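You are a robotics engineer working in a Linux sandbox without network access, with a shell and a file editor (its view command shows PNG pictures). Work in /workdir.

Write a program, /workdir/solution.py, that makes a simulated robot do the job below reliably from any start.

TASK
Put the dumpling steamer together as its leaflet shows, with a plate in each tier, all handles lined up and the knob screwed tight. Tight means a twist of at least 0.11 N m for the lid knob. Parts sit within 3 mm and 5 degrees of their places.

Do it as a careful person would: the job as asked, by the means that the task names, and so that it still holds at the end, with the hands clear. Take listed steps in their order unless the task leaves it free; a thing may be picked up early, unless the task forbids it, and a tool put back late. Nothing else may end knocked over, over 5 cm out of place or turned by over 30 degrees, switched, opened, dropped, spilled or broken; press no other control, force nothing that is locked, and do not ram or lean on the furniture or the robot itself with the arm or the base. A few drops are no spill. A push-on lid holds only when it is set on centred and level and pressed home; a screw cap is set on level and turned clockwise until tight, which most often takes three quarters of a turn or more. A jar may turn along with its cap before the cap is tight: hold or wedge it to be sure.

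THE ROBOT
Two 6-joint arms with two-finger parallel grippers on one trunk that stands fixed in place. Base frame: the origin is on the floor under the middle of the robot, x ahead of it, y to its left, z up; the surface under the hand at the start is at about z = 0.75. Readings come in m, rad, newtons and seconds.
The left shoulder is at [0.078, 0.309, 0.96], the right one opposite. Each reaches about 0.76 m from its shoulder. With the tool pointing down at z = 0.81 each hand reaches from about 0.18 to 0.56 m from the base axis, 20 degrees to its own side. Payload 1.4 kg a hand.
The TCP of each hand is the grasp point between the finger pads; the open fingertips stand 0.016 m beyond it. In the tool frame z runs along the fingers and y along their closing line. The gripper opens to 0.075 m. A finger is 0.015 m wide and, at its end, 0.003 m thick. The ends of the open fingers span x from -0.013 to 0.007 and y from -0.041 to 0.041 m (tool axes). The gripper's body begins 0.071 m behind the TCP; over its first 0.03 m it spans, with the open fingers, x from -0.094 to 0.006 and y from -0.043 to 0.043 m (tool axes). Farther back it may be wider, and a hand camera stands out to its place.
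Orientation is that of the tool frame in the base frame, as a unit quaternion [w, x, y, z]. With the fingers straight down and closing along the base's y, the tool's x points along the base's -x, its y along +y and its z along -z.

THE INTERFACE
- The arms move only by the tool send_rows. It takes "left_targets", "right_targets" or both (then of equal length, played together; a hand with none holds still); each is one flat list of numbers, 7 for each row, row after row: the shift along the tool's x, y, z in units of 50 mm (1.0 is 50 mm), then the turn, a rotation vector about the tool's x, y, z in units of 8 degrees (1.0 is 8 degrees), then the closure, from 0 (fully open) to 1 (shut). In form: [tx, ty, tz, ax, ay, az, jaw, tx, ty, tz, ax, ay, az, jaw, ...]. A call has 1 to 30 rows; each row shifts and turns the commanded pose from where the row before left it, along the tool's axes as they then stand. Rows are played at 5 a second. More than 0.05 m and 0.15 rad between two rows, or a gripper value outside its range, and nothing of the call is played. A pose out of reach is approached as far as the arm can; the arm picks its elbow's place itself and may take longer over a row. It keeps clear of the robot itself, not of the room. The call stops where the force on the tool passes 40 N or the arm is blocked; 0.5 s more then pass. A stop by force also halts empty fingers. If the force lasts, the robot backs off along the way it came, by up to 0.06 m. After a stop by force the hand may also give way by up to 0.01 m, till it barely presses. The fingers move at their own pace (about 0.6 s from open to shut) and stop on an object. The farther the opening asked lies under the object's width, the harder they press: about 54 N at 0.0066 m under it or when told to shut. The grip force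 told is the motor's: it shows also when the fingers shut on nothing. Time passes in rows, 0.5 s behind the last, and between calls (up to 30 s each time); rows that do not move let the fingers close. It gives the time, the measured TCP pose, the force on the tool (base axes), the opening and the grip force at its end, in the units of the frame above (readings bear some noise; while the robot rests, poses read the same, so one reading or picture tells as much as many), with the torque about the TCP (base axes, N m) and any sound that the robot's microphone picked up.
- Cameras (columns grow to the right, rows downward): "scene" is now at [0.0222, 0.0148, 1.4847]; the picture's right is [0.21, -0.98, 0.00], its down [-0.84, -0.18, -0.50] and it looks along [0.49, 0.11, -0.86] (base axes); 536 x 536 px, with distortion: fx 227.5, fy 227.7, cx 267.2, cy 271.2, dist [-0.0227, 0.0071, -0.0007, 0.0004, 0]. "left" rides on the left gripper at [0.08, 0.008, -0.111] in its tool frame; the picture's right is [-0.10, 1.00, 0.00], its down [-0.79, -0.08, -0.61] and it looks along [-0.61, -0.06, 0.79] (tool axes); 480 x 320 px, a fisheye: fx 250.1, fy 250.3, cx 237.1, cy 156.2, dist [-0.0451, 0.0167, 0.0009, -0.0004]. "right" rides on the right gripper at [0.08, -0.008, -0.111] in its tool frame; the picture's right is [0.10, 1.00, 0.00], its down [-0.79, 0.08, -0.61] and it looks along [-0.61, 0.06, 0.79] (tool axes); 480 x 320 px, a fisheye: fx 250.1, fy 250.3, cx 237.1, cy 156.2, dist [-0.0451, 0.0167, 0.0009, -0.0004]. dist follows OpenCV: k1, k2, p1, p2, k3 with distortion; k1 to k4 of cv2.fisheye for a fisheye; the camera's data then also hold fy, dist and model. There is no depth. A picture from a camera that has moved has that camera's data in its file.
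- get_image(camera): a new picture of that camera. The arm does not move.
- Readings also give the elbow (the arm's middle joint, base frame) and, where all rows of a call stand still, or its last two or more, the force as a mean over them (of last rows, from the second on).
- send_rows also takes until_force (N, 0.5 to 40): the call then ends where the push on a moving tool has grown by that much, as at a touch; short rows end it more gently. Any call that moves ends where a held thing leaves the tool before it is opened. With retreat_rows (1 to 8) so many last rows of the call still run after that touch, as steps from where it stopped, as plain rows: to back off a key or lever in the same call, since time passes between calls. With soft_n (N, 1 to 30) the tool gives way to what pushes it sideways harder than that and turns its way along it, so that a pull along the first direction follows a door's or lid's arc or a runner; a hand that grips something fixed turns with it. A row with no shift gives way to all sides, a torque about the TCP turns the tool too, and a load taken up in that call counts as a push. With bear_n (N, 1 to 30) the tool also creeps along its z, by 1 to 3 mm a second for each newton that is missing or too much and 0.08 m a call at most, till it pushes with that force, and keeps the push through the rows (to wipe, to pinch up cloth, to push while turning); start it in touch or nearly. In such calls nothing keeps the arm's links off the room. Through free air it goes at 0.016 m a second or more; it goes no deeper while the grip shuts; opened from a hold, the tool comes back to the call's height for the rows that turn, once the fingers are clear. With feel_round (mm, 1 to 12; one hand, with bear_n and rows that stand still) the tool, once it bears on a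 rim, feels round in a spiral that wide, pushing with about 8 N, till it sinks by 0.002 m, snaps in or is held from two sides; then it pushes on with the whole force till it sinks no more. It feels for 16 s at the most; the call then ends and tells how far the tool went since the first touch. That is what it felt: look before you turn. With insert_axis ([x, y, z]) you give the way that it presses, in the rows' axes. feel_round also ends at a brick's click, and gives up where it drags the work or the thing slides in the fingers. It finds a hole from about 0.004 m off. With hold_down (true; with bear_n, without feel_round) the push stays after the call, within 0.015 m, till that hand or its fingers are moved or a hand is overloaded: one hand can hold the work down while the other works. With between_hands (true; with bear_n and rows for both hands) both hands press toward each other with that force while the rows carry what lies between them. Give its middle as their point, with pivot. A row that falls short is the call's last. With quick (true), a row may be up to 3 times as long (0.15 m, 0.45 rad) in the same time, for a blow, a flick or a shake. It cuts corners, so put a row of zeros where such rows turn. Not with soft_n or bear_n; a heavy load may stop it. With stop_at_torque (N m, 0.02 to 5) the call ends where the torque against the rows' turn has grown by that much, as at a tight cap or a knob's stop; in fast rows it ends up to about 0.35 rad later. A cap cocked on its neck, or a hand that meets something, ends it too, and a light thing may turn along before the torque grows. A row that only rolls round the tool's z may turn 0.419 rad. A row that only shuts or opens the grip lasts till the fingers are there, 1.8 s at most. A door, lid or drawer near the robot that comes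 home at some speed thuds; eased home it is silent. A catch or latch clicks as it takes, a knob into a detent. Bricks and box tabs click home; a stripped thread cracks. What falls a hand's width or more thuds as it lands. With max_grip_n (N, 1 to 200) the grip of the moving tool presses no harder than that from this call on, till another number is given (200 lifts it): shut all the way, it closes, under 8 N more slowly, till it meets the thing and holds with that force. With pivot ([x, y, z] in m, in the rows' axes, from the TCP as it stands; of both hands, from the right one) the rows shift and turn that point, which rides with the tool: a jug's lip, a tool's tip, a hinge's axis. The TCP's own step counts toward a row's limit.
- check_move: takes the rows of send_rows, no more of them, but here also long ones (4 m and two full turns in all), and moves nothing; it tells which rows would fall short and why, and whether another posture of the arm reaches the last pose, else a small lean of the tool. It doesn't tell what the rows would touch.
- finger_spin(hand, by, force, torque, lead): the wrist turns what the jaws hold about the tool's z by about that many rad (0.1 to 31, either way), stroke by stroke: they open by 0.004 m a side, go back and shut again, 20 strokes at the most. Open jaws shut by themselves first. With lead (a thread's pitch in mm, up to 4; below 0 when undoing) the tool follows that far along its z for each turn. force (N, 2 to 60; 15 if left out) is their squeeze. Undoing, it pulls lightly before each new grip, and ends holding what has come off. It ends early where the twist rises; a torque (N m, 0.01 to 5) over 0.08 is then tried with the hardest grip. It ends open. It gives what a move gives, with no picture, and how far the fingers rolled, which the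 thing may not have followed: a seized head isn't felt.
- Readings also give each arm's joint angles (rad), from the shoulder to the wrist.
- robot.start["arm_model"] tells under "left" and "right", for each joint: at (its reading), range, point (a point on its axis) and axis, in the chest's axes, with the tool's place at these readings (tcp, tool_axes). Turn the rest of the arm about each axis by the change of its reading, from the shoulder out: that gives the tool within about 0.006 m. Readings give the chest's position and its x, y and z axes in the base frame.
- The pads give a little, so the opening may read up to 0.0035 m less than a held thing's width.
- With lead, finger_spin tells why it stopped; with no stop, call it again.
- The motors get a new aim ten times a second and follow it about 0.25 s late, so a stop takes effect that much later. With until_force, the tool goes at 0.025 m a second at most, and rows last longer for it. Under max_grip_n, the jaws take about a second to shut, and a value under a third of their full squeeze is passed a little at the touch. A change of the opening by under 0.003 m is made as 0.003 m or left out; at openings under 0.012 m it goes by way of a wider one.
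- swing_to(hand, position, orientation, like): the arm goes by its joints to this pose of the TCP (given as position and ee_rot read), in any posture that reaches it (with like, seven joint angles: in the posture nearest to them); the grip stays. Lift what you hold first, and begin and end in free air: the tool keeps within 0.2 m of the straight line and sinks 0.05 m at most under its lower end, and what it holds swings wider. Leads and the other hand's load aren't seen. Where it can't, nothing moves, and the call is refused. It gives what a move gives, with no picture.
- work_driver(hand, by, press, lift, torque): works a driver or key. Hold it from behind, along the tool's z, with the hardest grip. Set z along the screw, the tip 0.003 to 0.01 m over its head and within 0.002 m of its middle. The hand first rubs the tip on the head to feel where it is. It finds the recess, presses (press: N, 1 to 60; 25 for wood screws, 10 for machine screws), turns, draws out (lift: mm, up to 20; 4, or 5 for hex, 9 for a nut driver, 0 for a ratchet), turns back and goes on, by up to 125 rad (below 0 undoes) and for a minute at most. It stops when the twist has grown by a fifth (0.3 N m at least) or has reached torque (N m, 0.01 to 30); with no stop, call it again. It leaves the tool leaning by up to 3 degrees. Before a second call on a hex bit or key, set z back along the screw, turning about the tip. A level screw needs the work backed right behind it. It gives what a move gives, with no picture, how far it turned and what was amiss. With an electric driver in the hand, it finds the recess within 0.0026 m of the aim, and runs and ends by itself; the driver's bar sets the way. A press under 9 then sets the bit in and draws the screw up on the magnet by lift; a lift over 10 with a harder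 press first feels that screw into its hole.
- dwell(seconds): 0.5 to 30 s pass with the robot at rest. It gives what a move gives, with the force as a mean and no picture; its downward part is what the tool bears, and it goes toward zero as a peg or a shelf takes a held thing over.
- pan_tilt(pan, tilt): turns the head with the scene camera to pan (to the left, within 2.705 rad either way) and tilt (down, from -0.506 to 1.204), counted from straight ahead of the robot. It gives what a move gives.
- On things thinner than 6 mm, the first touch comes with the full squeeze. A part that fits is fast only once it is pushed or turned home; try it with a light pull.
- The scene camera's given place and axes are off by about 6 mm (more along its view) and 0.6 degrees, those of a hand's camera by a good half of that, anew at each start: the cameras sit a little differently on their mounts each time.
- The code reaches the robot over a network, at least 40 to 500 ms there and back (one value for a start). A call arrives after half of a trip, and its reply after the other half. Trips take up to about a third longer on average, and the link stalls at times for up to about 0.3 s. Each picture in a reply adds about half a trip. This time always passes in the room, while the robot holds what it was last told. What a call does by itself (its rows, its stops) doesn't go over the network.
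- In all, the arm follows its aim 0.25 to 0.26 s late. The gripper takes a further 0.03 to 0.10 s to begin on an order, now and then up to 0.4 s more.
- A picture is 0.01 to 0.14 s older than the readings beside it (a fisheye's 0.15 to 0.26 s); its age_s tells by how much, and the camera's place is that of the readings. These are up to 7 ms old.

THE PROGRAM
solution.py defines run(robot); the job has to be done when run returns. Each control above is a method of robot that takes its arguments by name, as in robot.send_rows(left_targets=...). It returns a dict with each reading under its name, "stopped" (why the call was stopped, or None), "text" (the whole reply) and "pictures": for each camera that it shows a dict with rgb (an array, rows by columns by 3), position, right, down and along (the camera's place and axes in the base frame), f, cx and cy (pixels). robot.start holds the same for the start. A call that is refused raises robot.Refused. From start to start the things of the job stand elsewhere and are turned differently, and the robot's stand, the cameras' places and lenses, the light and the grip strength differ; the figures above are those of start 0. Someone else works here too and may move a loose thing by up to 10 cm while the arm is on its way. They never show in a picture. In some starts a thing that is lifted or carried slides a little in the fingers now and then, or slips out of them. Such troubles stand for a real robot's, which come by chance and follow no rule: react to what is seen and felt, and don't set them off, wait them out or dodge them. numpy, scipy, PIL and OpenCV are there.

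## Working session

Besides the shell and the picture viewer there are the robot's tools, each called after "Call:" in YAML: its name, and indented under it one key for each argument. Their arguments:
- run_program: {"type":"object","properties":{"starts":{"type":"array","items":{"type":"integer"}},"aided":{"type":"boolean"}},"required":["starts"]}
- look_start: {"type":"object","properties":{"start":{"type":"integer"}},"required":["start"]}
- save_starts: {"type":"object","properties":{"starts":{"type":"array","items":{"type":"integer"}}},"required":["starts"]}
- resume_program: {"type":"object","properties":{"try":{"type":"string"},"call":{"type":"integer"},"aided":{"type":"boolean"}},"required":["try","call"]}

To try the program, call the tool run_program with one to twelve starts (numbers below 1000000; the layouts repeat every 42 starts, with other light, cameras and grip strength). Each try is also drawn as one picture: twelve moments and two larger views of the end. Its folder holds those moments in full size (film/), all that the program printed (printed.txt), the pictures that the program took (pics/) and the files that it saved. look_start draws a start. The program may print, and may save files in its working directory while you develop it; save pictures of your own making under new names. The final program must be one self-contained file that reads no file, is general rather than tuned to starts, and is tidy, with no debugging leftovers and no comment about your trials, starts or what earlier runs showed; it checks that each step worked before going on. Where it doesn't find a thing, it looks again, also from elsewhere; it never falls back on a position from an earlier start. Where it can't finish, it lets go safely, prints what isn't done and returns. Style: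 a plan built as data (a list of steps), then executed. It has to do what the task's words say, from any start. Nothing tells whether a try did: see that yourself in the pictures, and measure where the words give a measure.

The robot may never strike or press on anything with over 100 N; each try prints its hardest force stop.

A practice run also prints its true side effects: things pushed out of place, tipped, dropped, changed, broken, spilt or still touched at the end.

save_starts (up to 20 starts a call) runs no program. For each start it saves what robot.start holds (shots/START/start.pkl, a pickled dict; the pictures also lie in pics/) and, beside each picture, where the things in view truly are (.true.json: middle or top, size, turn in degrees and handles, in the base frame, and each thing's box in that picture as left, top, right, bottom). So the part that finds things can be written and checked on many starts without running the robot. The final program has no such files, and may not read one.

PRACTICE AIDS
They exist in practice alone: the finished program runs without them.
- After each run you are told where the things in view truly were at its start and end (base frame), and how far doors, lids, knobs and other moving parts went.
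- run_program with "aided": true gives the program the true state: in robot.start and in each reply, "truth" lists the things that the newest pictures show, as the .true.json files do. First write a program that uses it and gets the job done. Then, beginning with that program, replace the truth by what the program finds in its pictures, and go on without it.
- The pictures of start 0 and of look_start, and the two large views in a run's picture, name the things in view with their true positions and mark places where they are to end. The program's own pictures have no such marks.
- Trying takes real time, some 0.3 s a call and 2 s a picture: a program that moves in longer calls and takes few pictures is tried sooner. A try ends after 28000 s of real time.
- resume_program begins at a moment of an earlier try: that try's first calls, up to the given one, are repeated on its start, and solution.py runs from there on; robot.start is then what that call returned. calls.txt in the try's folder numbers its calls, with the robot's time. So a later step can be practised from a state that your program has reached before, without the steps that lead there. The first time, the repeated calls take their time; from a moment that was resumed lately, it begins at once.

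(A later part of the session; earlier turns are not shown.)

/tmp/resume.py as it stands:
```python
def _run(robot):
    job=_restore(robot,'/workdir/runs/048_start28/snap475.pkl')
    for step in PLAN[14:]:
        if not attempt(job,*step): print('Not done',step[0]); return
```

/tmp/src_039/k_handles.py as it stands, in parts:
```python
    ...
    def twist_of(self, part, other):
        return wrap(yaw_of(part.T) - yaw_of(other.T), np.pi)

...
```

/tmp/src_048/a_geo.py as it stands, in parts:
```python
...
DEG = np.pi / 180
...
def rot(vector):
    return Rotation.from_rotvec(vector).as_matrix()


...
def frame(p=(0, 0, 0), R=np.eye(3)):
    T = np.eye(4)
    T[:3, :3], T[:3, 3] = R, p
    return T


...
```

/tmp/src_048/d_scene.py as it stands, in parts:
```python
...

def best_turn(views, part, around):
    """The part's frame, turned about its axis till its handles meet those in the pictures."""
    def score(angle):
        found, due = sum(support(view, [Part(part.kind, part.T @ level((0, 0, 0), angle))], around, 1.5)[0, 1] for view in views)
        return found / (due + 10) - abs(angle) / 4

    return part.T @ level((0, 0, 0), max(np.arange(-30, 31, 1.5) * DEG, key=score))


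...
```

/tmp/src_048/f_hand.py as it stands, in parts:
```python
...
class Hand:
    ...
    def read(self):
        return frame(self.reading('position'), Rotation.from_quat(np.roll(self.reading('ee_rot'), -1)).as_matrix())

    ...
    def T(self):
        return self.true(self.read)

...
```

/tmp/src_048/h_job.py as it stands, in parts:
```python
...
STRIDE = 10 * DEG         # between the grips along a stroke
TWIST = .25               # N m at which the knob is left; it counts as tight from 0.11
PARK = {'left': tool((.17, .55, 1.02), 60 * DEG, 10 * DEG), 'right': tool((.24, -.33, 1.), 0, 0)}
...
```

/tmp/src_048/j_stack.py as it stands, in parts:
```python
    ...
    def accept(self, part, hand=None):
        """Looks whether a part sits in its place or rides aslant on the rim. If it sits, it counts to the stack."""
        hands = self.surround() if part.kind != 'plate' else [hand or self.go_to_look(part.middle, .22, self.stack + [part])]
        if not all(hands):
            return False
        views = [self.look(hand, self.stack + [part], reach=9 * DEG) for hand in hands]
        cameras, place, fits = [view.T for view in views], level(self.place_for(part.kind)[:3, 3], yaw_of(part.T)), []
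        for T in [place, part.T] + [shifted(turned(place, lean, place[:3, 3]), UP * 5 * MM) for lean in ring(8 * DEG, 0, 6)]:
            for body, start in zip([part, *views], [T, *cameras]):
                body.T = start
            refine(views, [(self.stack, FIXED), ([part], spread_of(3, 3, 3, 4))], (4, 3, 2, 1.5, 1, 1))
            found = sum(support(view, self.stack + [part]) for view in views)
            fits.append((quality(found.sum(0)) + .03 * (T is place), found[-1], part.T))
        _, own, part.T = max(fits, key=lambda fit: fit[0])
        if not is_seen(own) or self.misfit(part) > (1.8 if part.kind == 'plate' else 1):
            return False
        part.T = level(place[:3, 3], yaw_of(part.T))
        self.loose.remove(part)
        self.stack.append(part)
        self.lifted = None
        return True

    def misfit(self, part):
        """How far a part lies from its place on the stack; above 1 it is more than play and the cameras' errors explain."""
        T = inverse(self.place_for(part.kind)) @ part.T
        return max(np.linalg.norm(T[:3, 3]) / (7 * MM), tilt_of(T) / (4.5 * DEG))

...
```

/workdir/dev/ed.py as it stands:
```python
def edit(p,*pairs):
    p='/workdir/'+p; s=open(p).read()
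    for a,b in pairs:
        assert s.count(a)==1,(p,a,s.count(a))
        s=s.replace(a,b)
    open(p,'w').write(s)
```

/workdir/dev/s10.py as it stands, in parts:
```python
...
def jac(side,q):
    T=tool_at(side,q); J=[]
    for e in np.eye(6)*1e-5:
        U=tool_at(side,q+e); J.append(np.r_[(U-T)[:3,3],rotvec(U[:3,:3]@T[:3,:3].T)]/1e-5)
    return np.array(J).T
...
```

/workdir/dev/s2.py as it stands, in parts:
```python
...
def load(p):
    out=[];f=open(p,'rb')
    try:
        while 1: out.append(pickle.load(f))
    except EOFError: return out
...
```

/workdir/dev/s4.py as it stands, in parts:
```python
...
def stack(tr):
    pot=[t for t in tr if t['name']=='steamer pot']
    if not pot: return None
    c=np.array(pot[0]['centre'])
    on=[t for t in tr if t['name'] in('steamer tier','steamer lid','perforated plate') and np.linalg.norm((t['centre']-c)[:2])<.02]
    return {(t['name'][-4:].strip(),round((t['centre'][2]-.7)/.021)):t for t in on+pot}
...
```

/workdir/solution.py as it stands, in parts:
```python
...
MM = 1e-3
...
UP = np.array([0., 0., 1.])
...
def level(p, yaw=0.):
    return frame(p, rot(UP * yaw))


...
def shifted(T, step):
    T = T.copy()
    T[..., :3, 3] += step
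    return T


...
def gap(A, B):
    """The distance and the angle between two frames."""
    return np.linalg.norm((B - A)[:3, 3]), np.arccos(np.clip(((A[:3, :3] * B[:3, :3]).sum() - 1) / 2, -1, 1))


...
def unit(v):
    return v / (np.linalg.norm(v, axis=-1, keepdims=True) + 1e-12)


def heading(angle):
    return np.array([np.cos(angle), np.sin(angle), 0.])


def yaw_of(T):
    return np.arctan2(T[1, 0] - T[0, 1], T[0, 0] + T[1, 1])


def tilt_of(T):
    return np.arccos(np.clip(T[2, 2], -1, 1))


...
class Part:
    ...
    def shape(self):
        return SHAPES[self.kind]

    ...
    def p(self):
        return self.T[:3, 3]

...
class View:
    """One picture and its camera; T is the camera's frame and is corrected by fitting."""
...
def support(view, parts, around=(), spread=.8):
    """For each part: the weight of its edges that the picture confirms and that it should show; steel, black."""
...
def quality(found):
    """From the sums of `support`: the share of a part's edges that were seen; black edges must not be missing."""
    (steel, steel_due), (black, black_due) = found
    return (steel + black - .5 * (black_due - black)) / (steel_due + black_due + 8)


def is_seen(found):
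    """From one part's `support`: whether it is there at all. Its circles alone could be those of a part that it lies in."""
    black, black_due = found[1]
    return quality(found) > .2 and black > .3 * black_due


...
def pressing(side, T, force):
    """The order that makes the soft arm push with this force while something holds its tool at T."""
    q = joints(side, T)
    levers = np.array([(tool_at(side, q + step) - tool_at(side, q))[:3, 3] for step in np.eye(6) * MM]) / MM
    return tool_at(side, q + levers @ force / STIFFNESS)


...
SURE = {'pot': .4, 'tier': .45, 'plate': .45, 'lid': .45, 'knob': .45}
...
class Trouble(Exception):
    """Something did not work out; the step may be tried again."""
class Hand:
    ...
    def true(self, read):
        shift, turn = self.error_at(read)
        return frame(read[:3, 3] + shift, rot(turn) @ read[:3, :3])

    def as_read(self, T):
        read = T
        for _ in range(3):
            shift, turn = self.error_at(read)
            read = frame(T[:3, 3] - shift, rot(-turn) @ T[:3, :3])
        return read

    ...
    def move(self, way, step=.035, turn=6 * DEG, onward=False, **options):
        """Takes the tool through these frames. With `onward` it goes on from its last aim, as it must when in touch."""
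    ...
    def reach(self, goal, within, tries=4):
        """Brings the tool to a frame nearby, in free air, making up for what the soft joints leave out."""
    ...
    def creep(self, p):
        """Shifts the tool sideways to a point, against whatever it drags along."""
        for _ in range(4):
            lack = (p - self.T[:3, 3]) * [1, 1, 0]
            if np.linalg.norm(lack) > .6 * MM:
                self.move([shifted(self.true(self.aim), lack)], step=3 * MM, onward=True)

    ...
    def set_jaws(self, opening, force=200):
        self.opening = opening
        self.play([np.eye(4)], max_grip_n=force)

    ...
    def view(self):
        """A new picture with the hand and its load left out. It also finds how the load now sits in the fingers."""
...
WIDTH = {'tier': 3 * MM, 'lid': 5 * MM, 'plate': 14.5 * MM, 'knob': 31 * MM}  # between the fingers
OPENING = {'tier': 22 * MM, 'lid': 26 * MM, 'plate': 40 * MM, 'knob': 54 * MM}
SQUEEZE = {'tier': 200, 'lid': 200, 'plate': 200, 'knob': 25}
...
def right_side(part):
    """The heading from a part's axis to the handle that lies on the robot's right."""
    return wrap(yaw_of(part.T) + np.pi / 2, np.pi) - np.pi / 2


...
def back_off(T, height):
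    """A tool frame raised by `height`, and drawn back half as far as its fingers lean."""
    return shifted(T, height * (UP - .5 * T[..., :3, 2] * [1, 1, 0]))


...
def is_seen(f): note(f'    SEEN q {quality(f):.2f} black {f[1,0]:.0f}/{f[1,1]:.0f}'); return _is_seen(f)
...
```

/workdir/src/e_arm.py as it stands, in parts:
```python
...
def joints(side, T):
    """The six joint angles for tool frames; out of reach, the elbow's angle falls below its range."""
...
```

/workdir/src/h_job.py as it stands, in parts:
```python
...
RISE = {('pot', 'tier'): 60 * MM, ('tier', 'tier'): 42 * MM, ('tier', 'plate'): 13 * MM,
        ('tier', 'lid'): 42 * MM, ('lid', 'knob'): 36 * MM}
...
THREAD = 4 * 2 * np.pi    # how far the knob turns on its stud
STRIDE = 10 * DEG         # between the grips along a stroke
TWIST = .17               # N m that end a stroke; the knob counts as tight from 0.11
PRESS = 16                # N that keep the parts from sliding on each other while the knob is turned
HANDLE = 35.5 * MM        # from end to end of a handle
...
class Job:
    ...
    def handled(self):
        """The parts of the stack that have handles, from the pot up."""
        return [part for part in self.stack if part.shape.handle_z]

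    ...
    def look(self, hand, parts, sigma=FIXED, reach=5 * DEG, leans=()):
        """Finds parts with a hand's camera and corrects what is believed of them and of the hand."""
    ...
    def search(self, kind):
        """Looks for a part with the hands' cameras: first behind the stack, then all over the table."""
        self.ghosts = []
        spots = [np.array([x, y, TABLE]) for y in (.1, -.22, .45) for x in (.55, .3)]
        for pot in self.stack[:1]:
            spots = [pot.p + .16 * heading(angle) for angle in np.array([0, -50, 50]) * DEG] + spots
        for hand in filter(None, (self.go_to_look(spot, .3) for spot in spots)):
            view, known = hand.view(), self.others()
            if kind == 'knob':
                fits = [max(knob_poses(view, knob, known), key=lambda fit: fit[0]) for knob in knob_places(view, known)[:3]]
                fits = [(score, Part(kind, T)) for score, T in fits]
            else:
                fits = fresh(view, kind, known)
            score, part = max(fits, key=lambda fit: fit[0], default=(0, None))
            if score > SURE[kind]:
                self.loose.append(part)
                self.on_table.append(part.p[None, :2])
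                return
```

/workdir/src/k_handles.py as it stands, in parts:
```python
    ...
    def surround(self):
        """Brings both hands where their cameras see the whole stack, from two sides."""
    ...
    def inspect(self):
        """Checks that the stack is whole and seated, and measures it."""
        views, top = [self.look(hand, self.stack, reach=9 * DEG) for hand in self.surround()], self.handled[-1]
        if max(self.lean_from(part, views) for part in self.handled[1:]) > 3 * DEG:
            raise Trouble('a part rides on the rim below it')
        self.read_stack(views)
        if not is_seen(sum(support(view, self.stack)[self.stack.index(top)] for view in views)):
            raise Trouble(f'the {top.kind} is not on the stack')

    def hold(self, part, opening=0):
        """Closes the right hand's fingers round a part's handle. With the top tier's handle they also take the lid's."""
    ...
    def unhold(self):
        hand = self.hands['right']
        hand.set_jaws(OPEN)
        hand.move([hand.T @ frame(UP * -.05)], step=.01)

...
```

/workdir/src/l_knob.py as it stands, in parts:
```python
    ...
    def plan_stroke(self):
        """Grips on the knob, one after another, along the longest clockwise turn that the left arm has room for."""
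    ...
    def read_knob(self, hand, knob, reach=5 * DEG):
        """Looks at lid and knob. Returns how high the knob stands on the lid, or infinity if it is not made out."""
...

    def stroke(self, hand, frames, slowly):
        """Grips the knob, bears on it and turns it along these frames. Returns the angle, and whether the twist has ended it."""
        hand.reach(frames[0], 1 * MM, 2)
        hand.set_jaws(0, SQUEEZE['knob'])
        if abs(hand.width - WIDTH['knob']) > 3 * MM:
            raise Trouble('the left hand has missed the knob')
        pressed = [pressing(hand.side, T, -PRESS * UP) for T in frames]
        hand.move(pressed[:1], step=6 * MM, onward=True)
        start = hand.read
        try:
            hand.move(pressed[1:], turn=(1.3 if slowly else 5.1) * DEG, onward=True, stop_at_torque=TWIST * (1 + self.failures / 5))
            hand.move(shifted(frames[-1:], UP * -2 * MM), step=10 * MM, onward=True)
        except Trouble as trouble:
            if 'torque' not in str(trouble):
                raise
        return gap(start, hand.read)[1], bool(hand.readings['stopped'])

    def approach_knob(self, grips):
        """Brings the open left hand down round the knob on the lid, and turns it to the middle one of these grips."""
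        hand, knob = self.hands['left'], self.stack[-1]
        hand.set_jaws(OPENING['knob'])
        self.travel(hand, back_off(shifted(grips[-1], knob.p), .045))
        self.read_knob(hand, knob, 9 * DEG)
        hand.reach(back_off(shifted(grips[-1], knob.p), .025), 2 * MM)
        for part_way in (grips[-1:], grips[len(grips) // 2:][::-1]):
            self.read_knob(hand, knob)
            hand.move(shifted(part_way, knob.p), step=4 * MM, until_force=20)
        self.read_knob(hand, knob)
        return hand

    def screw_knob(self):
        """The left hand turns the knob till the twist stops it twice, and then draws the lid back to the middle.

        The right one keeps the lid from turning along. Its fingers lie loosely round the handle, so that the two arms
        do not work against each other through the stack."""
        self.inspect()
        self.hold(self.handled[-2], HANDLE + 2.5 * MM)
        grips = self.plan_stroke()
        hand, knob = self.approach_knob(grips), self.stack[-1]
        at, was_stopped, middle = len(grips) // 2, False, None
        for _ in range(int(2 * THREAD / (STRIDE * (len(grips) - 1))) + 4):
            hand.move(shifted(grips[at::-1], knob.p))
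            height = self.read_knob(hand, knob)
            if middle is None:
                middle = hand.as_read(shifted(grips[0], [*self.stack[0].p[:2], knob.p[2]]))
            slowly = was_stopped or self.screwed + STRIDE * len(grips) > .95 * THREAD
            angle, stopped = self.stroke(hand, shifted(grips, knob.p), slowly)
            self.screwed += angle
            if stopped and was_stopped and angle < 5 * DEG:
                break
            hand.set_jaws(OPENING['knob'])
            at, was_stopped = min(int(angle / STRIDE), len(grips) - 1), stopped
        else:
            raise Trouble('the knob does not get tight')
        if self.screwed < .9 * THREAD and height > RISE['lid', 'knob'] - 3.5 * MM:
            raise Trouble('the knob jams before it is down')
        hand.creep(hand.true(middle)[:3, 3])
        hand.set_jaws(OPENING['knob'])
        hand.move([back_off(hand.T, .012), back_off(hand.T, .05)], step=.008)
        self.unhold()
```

```bash
cd /workdir; cat > dev/s11.py <<'E'
exec(open('dev/s10.py').read().split('for run in')[0])
for run in sys.argv[1:]:
    C=load(f'{run}/calls.pkl'); side='left'
    rd=lambda r:frame(r[side+'_position'],Rotation.from_quat(np.roll(r[side+'_ee_rot'],-1)).as_matrix())
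    cmd=rd(C[0][2]); P=[];U=[]
    for n,k,r,w in C:
        if n!='send_rows' or side+'_targets' not in k: continue
        for row in np.reshape(k[side+'_targets'],(-1,7)): cmd=cmd@frame(row[:3]*.05,rot(row[3:6]*8*DEG))
        if r['stopped']: cmd=rd(r); continue
        if 'stroke' not in w: continue
        q=joints(side,rd(r)); dq=joints(side,cmd)-q; W=np.r_[r[side+'_contact_force'],r[side+'_ft_torque']]
        (P if np.linalg.norm((cmd-rd(r))[:3,3])>.022 and r['left_gripper_width']<.04 and W[2]>6 else U).append(np.r_[dq,-jac(side,q).T@W,W])
    if not P: continue
    d=np.mean(P,0)-np.mean(U,0)
    print(run[-7:],len(P),len(U),'kp',d[6:12]/d[:6],'dq',d[:6]/DEG,'W',d[12:])
E
python dev/s11.py runs/051_start{44,47,49,55,60,64,70,71,75,77,78}; for s in 47 49; do grep -A40 "STROKE [12] True" runs/051_start$s/trace.txt | grep "creep\|CREEP" | cut -c1-170|head -6; done
```

```text
start44 30 47 kp [107.24  69.54  65.4  -12.32  -4.69  13.47] dq [-0.22  5.14  3.01  1.5  -0.59 -0.43] W [-4.43  1.53 14.37  0.02 -0.19  0.07]
start47 30 43 kp [127.65  71.94  78.23   3.9   -7.9   23.05] dq [-0.17  5.22  2.86  1.68 -0.48 -0.4 ] W [-2.67  0.1  14.85  0.07 -0.05  0.07]
start49 30 45 kp [111.49  72.14  66.21  -7.06   4.29  15.49] dq [-0.16  5.16  3.17  1.37 -0.87 -0.35] W [-3.69  0.78 14.84  0.03 -0.2   0.06]
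start55 26 39 kp [91.58 71.23 70.59 -6.5  -7.55  5.87] dq [-0.27  4.08  2.87  1.26 -0.58 -0.42] W [-3.02  0.35 14.42  0.1  -0.07  0.06]
start60 29 44 kp [110.17  72.26  71.78  -1.77  -1.13  10.75] dq [-0.13  4.5   2.98  1.55 -0.53 -0.25] W [-2.89  0.28 14.78  0.02 -0.11  0.05]
start64 74 134 kp [  86.03   66.82   54.08   -7.04 1684.03   11.82] dq [-0.33  5.44  3.19  3.29  0.   -0.51] W [-6.27  2.02 12.31  0.15  0.05  0.1 ]
start70 30 47 kp [99.57 69.85 73.04 -2.97 -6.21 11.71] dq [-0.19  4.68  2.83  1.43 -0.57 -0.37] W [-2.89  0.36 14.37  0.1  -0.1   0.07]
start71 53 94 kp [74.74 68.41 69.41 -1.19 -5.7  11.54] dq [-0.18  5.66  2.98  2.77 -0.39 -0.36] W [-4.73  1.29 13.82  0.05  0.03  0.06]
start75 33 51 kp [350.38  67.68  63.74 -17.68   0.69  21.33] dq [-0.03  3.98  2.81  1.18 -0.38 -0.14] W [-2.97  1.38 13.62  0.05 -0.04  0.04]
start77 30 46 kp [-3381.38    71.05    79.65     5.36     6.23    21.49] dq [ 0.    4.58  2.78  2.09 -0.15 -0.17] W [-2.1   0.72 14.41 -0.02  0.03  0.02]
start78 43 72 kp [95.67 73.93 66.72  0.84 -1.89  9.78] dq [-0.22  5.68  3.4   1.79 -0.76 -0.45] W [-4.48  0.26 14.97  0.02 -0.22  0.08]
1262.2 c617 left creep<screw_knob n1 to [ 474  111 1000] off [ 4.7 -1.0  0.9] 0.7 F [ 3.9 -1.6  1.6] Tz -0.06 
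1263.5 c618 left creep<screw_knob n1 to [ 472  111 1001] off [ 7.9 -1.3  1.7] 1.3 F [ 4.7 -1.6  2.5] Tz 0.01 
1264.8 c619 left creep<screw_knob n1 to [ 470  112 1001] off [ 9.5 -1.3  1.9] 1.8 F [ 4.6 -2.6  1.5] Tz 0.01 
1265.9 c620 left creep<screw_knob n1 to [ 469  112 1002] off [10.0 -1.2  2.4] 2.2 F [ 9.4 -4.6  3.5] Tz 0.05 
1265.9 c620   CREEP [468.9 111.7] [469.4 111.8] t(1,-1) p(1,-2) t(3,-1) t(4,-2) l(3,0) k(2,0) pot [0.478, 0.115]
1284.5 c620 left creep<screw_knob n1 to [454 101 996] off [ 4.8 -2.7  1.0] 1.1 F [ 3.4 -2.0  1.8] Tz 0.01 
1285.8 c621 left creep<screw_knob n1 to [452 102 997] off [ 8.2 -4.2  1.7] 2.0 F [ 4.2 -2.4  1.5] Tz 0.04 
1287.6 c622 left creep<screw_knob n1 to [451 103 998] off [10.7 -4.4  2.3] 2.5 F [ 5.0 -2.2  0.5] Tz 0.05 
1288.7 c623 left creep<screw_knob n1 to [450 104 998] off [12.1 -4.1  2.6] 2.9 F [ 6.1 -2.8  2.1] Tz 0.05 
1288.7 c623   CREEP [449.0 103.5] [450.5 103.8] t(1,0) t(3,0) t(4,-1) l(4,1) k(3,2) pot [0.459, 0.111]
```

```bash
cd /workdir; python - <<'E'
import glob,re,numpy as np
for d in sorted(glob.glob('runs/051_*')):
    L=open(d+'/trace.txt').read()
    if 'STEP screw' not in L: continue
    L=L[L.index('STEP screw'):L.index('STEP straighten')].split('\n'); P=[]; ph=0; out=[]
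    pot=eval(re.search(r'pot (\[.*?\])',[l for l in L if 'STACK' in l][0])[1])
    for l in L:
        m=re.search(r'lid (\[.*?\]) yaw (\S+)',l)
        if m and 'KNOB' in l: P.append('(%d,%d;%d)'%(*np.round((np.array(eval(m[1]))[:2]-pot)*1e3),float(m[2])))
        if re.search('STROKE \d+ True',l): P.append('S')
        if 'CREEP' in l: P.append('creep '+re.search(r'l\(.*?\)',l)[0])
    i=P.index('S'); print(d[9:],P[4],P[i//2+2],*P[i-2:])
E
```

```text
start44 (3,1;-91) (2,0;-91) (3,-2;-91) (3,-2;-91) S (5,-2;-92) S creep l(2,0)
start47 (3,-1;-94) (2,-3;-95) (4,-2;-95) (3,-2;-95) S (7,-2;-98) S creep l(3,0)
start49 (4,-2;102) (3,-1;101) (4,-2;102) (4,-2;102) S (7,-2;98) S creep l(4,1)
start55 (3,0;-92) (1,1;-89) (2,0;-89) (2,0;-89) S (2,0;-89) S creep l(0,1)
start60 (4,2;-93) (4,0;-92) (3,-1;-92) (5,-2;-94) S (4,0;-93) S creep l(-1,0)
start64 (-2,0;-91) (-2,-7;-90) (-3,-8;-90) (-1,-8;-90) S (0,-8;-90) S (3,-7;-94) S creep l(1,-3)
start70 (0,-1;-89) (0,-3;-90) (-1,-2;-89) (0,-3;-89) S (0,-2;-89) S creep l(0,-2)
start71 (2,2;-93) (4,-4;-94) (5,-5;-95) (5,-5;-94) S (7,-4;-96) S creep l(2,-2)
start75 (-1,1;-87) (-1,0;-87) (-1,1;-86) (-1,1;-87) S (-1,0;-86) (-1,1;-87) S (0,2;-88) S (0,2;-87) S (-1,1;-86) S creep l(-1,1)
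start77 (0,0;-89) (0,-3;-89) (1,-3;-89) (1,-3;-89) S (1,-3;-89) S creep l(0,-1)
start78 (4,-2;-91) (5,-4;-91) (6,-3;-91) (5,-3;-91) S (6,-2;-91) S creep l(1,-1)<stdin>:10: SyntaxWarning: invalid escape sequence '\d'
```

```bash
cd /workdir; cp -r src /tmp/src_051; cat > /tmp/e.py <<'E'
exec(open('dev/ed.py').read())
edit('src/h_job.py',
("TWIST = .17 ","TWIST = .25 "),
("PRESS = 16                # N that keep the parts from sliding on each other while the knob is turned","PRESS = 18                # N that keep the parts from sliding on each other while the knob is tightened"),
("""            if score > SURE[kind]:
                self.loose.append(part)""","""            if score > SURE[kind]:
                part.T = best_turn([view], part, known, 90 * DEG)
                self.loose.append(part)"""))
edit('src/d_scene.py',
('''def best_turn(views, part, around):
    """The part's frame, turned about its axis till its handles meet those in the pictures."""''','''def best_turn(views, part, around, reach=30 * DEG):
    """The part's frame, turned about its axis till its handles, if it has any, meet those in the pictures."""'''),
("""- abs(angle) / 4

    return part.T @ level((0, 0, 0), max(np.arange(-30, 31, 1.5) * DEG, key=score))""","""- .13 * abs(angle) / reach

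    return part.T @ level((0, 0, 0), max(np.linspace(-reach, reach, 41), key=score)) if part.shape.handle_z else part.T"""))
edit('src/j_stack.py',
("""        if not is_seen(own) or self.misfit(part) > (1.8 if part.kind == 'plate' else 1):
            return False
""","""        if not is_seen(own):
            part.T = best_turn(views, part, self.stack, 90 * DEG)
            return False
        if self.misfit(part) > (1.8 if part.kind == 'plate' else 1):
            return False
"""),
("""        return max(np.linalg.norm(T[:3, 3]) / (7 * MM), tilt_of(T) / (4.5 * DEG))""",
"""        twist = abs(twist_of(part, self.stack[0])) if part.shape.handle_z else 0
        return max(np.linalg.norm(T[:3, 3]) / (7 * MM), tilt_of(T) / (4.5 * DEG), twist / (20 * DEG))"""))
edit('src/k_handles.py',
('''        """Checks that the stack is whole and seated, and measures it."""
        views, top = [self.look(hand, self.stack, reach=9 * DEG) for hand in self.surround()], self.handled[-1]
''','''        """Checks that the stack is seated, and measures it. From afar the fit puts the upper parts a little too far away."""
        views = [self.look(hand, self.stack, reach=9 * DEG) for hand in self.surround()]
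'''),
('''        if not is_seen(sum(support(view, self.stack)[self.stack.index(top)] for view in views)):
            raise Trouble(f'the {top.kind} is not on the stack')
''','''        nearer = unit(sum(view.T[:3, 3] - self.stack[0].p for view in views) * [1, 1, 0])
        for part in self.stack[1:]:
            part.T = shifted(part.T, .6 * MM * nearer)
'''))
s=open('src/l_knob.py').read()
a,b=s.index('    def stroke('),s.index('    def approach_knob(')
s=s[:a]+'''    def stroke(self, hand, grips, middle, slowly):
        """Grips the knob, draws it to the middle, and turns it along these grips; slowly, it also bears on it.

        Returns the angle, and whether the twist has ended the stroke."""
        hand.reach(shifted(grips[0], self.stack[-1].p), 1 * MM, 2)
        hand.set_jaws(0, SQUEEZE['knob'])
        if abs(hand.width - WIDTH['knob']) > 3 * MM:
            raise Trouble('the left hand has missed the knob')
        if self.screwed:
            hand.creep(middle)
        frames = shifted(grips, [*(hand.T - grips[0])[:2, 3], self.stack[-1].p[2] - 1 * MM])
        pressed = [pressing(hand.side, T, -UP * (PRESS if slowly else .5)) for T in frames]
        hand.move(pressed[:1], step=6 * MM, onward=True)
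        start = hand.read
        try:
            hand.move(pressed[1:], turn=(1.3 if slowly else 5.1) * DEG, onward=True, stop_at_torque=TWIST * (1 + self.failures / 5))
            if slowly:
                hand.move(frames[-1:], step=10 * MM, onward=True)
        except Trouble as trouble:
            if 'torque' not in str(trouble):
                raise
        return gap(start, hand.read)[1], bool(hand.readings['stopped'])

'''+s[b:]
a=s.index('    def screw_knob(')
s=s[:a]+'''    def screw_knob(self):
        """The left hand turns the knob till the twist stops it twice; it keeps the lid over the pot as it goes.

        The right one keeps the lid from turning along. Its fingers lie loosely round the handle, so that the two arms
        do not work against each other through the stack."""
        self.inspect()
        pot, knob = self.stack[0], self.stack[-1]
        self.hold(Part('tier', level([*pot.p[:2], self.handled[-2].p[2]], yaw_of(pot.T))), HANDLE + 2.5 * MM)
        grips = self.plan_stroke()
        hand = self.approach_knob(grips)
        ahead_of_twist = 1 * MM * heading(right_side(pot) - np.pi / 2)    # tightening pushes the lid the other way
        at, was_stopped, middle = len(grips) // 2, False, None
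        for _ in range(int(2 * THREAD / (STRIDE * (len(grips) - 1))) + 4):
            hand.move(shifted(grips[at::-1], knob.p))
            height = self.read_knob(hand, knob)
            if middle is None:    # kept as a reading, since later looks take the lid for unmoved
                middle = hand.as_read(shifted(grips[0], [*pot.p[:2], knob.p[2]] + ahead_of_twist))
            slowly = was_stopped or self.screwed + STRIDE * len(grips) > .95 * THREAD
            angle, stopped = self.stroke(hand, grips, hand.true(middle)[:3, 3], slowly)
            self.screwed += angle
            if stopped and was_stopped and angle < 7 * DEG:
                break
            hand.set_jaws(OPENING['knob'])
            at, was_stopped = min(int(angle / STRIDE), len(grips) - 1), stopped
        else:
            raise Trouble('the knob does not get tight')
        if self.screwed < .9 * THREAD and height > RISE['lid', 'knob'] - 3.5 * MM:
            raise Trouble('the knob jams before it is down')
        hand.creep(hand.true(middle)[:3, 3])
        hand.set_jaws(OPENING['knob'])
        hand.move([back_off(hand.T, .012), back_off(hand.T, .05)], step=.008)
        self.unhold()
'''
open('src/l_knob.py','w').write(s)
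E
python /tmp/e.py; ls runs/051_start49/snap*; grep "STEP screw" runs/051_start49/trace.txt; ./build.sh; cat > /tmp/t.py <<'E'
import pickle,sys
exec(open('/workdir/solution.py').read())
def load(p):
    C=[];f=open(p,'rb')
    try:
        while 1:C.append(pickle.load(f))
    except EOFError: return C
d='/workdir/runs/051_start110/'
pics={n:p for n,c,p in load(d+'pics.pkl')}; cases=load(d+'cases.pkl')
acc=[c for c in cases if 'accept' in c['who'] and len(c['parts'])==6 and c['parts'][-1][0]=='tier']
for a,b in zip(acc[:6:2],acc[1:6:2]):
    views=[]
    for c in (a,b):
        v=View(pics[c['pic']]); v.T=c['T2']; v.open=np.unpackbits(c['open'])[:v.open.size].reshape(v.open.shape).astype(v.open.dtype); views.append(v)
    parts=[Part(k,T) for (k,_),T in zip(b['parts'],b['parts2'])]
    T=best_turn(views,parts[-1],parts[:-1],90*DEG)
    print(yaw_of(parts[-1].T)/DEG,yaw_of(T)/DEG,[t['yaw'] for t in b['truth'] if t['name']=='steamer tier' and t['centre'][2]>.9], quality(sum(support(v,[Part('tier',T)],parts[:-1])[0] for v in views)))
E
python /tmp/t.py
```

```text
runs/051_start49/snap128.pkl
runs/051_start49/snap15.pkl
runs/051_start49/snap158.pkl
runs/051_start49/snap160.pkl
runs/051_start49/snap19.pkl
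runs/051_start49/snap259.pkl
runs/051_start49/snap289.pkl
runs/051_start49/snap309.pkl
runs/051_start49/snap413.pkl
runs/051_start49/snap446.pkl
runs/051_start49/snap448.pkl
runs/051_start49/snap47.pkl
runs/051_start49/snap475.pkl
runs/051_start49/snap49.pkl
runs/051_start49/snap627.pkl
runs/051_start49/snap699.pkl
runs/051_start49/snap705.pkl
 866.5 c475 STEP screw the knob tight
2059 solution.py
89.57156249636333 134.5715624963633 [-44.0] 0.6040793416560835
92.28302342013615 137.28302342013617 [-44.0] 0.5774679975304104
89.79661797507576 130.29661797507575 [-50.0] 0.585644076347645
```

```bash
cd /workdir; ls; wc -l src/*.py solution.py; ls runs | tail -15; cat build.sh; cat dev/resume.sh
```

```text
build.sh
dev
pics
runs
shots
solution.py
src
start0
   118 src/a_geo.py
   125 src/b_shapes.py
   333 src/c_vision.py
   147 src/d_scene.py
   170 src/e_arm.py
   175 src/f_hand.py
   138 src/g_plan.py
   240 src/h_job.py
   126 src/i_carry.py
    99 src/j_stack.py
    95 src/k_handles.py
   192 src/l_knob.py
   101 src/m_run.py
  2059 solution.py
  4118 total
048_start35
049_start28
050_start28
051_start110
051_start44
051_start47
051_start49
051_start55
051_start60
051_start64
051_start70
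051_start71
051_start75
051_start77
051_start78
#!/bin/bash
# usage: build.sh [dev [extra files]]
cd /workdir; cat src/[a-z]_*.py > solution.py
if [ "$1" = dev ]; then shift; cat dev/z_debug.py "$@" >> solution.py; fi
python -c "import ast;ast.parse(open('/workdir/solution.py').read())" && python -m pyflakes solution.py 2>/dev/null | head; wc -l solution.py
#!/bin/bash
# usage: resume.sh RUN SNAP first_step_index [extra.py]  -> builds a dev solution that goes on from a snapshot
cd /workdir
cat > /tmp/resume.py <<EOT
def _run(robot):
    job=_restore(robot,'/workdir/runs/$1/snap$2.pkl')
    for step in PLAN[$3:]:
        if not attempt(job,*step): print('Not done',step[0]); return
EOT
shift; shift; shift
./build.sh dev /tmp/resume.py "$@"
```

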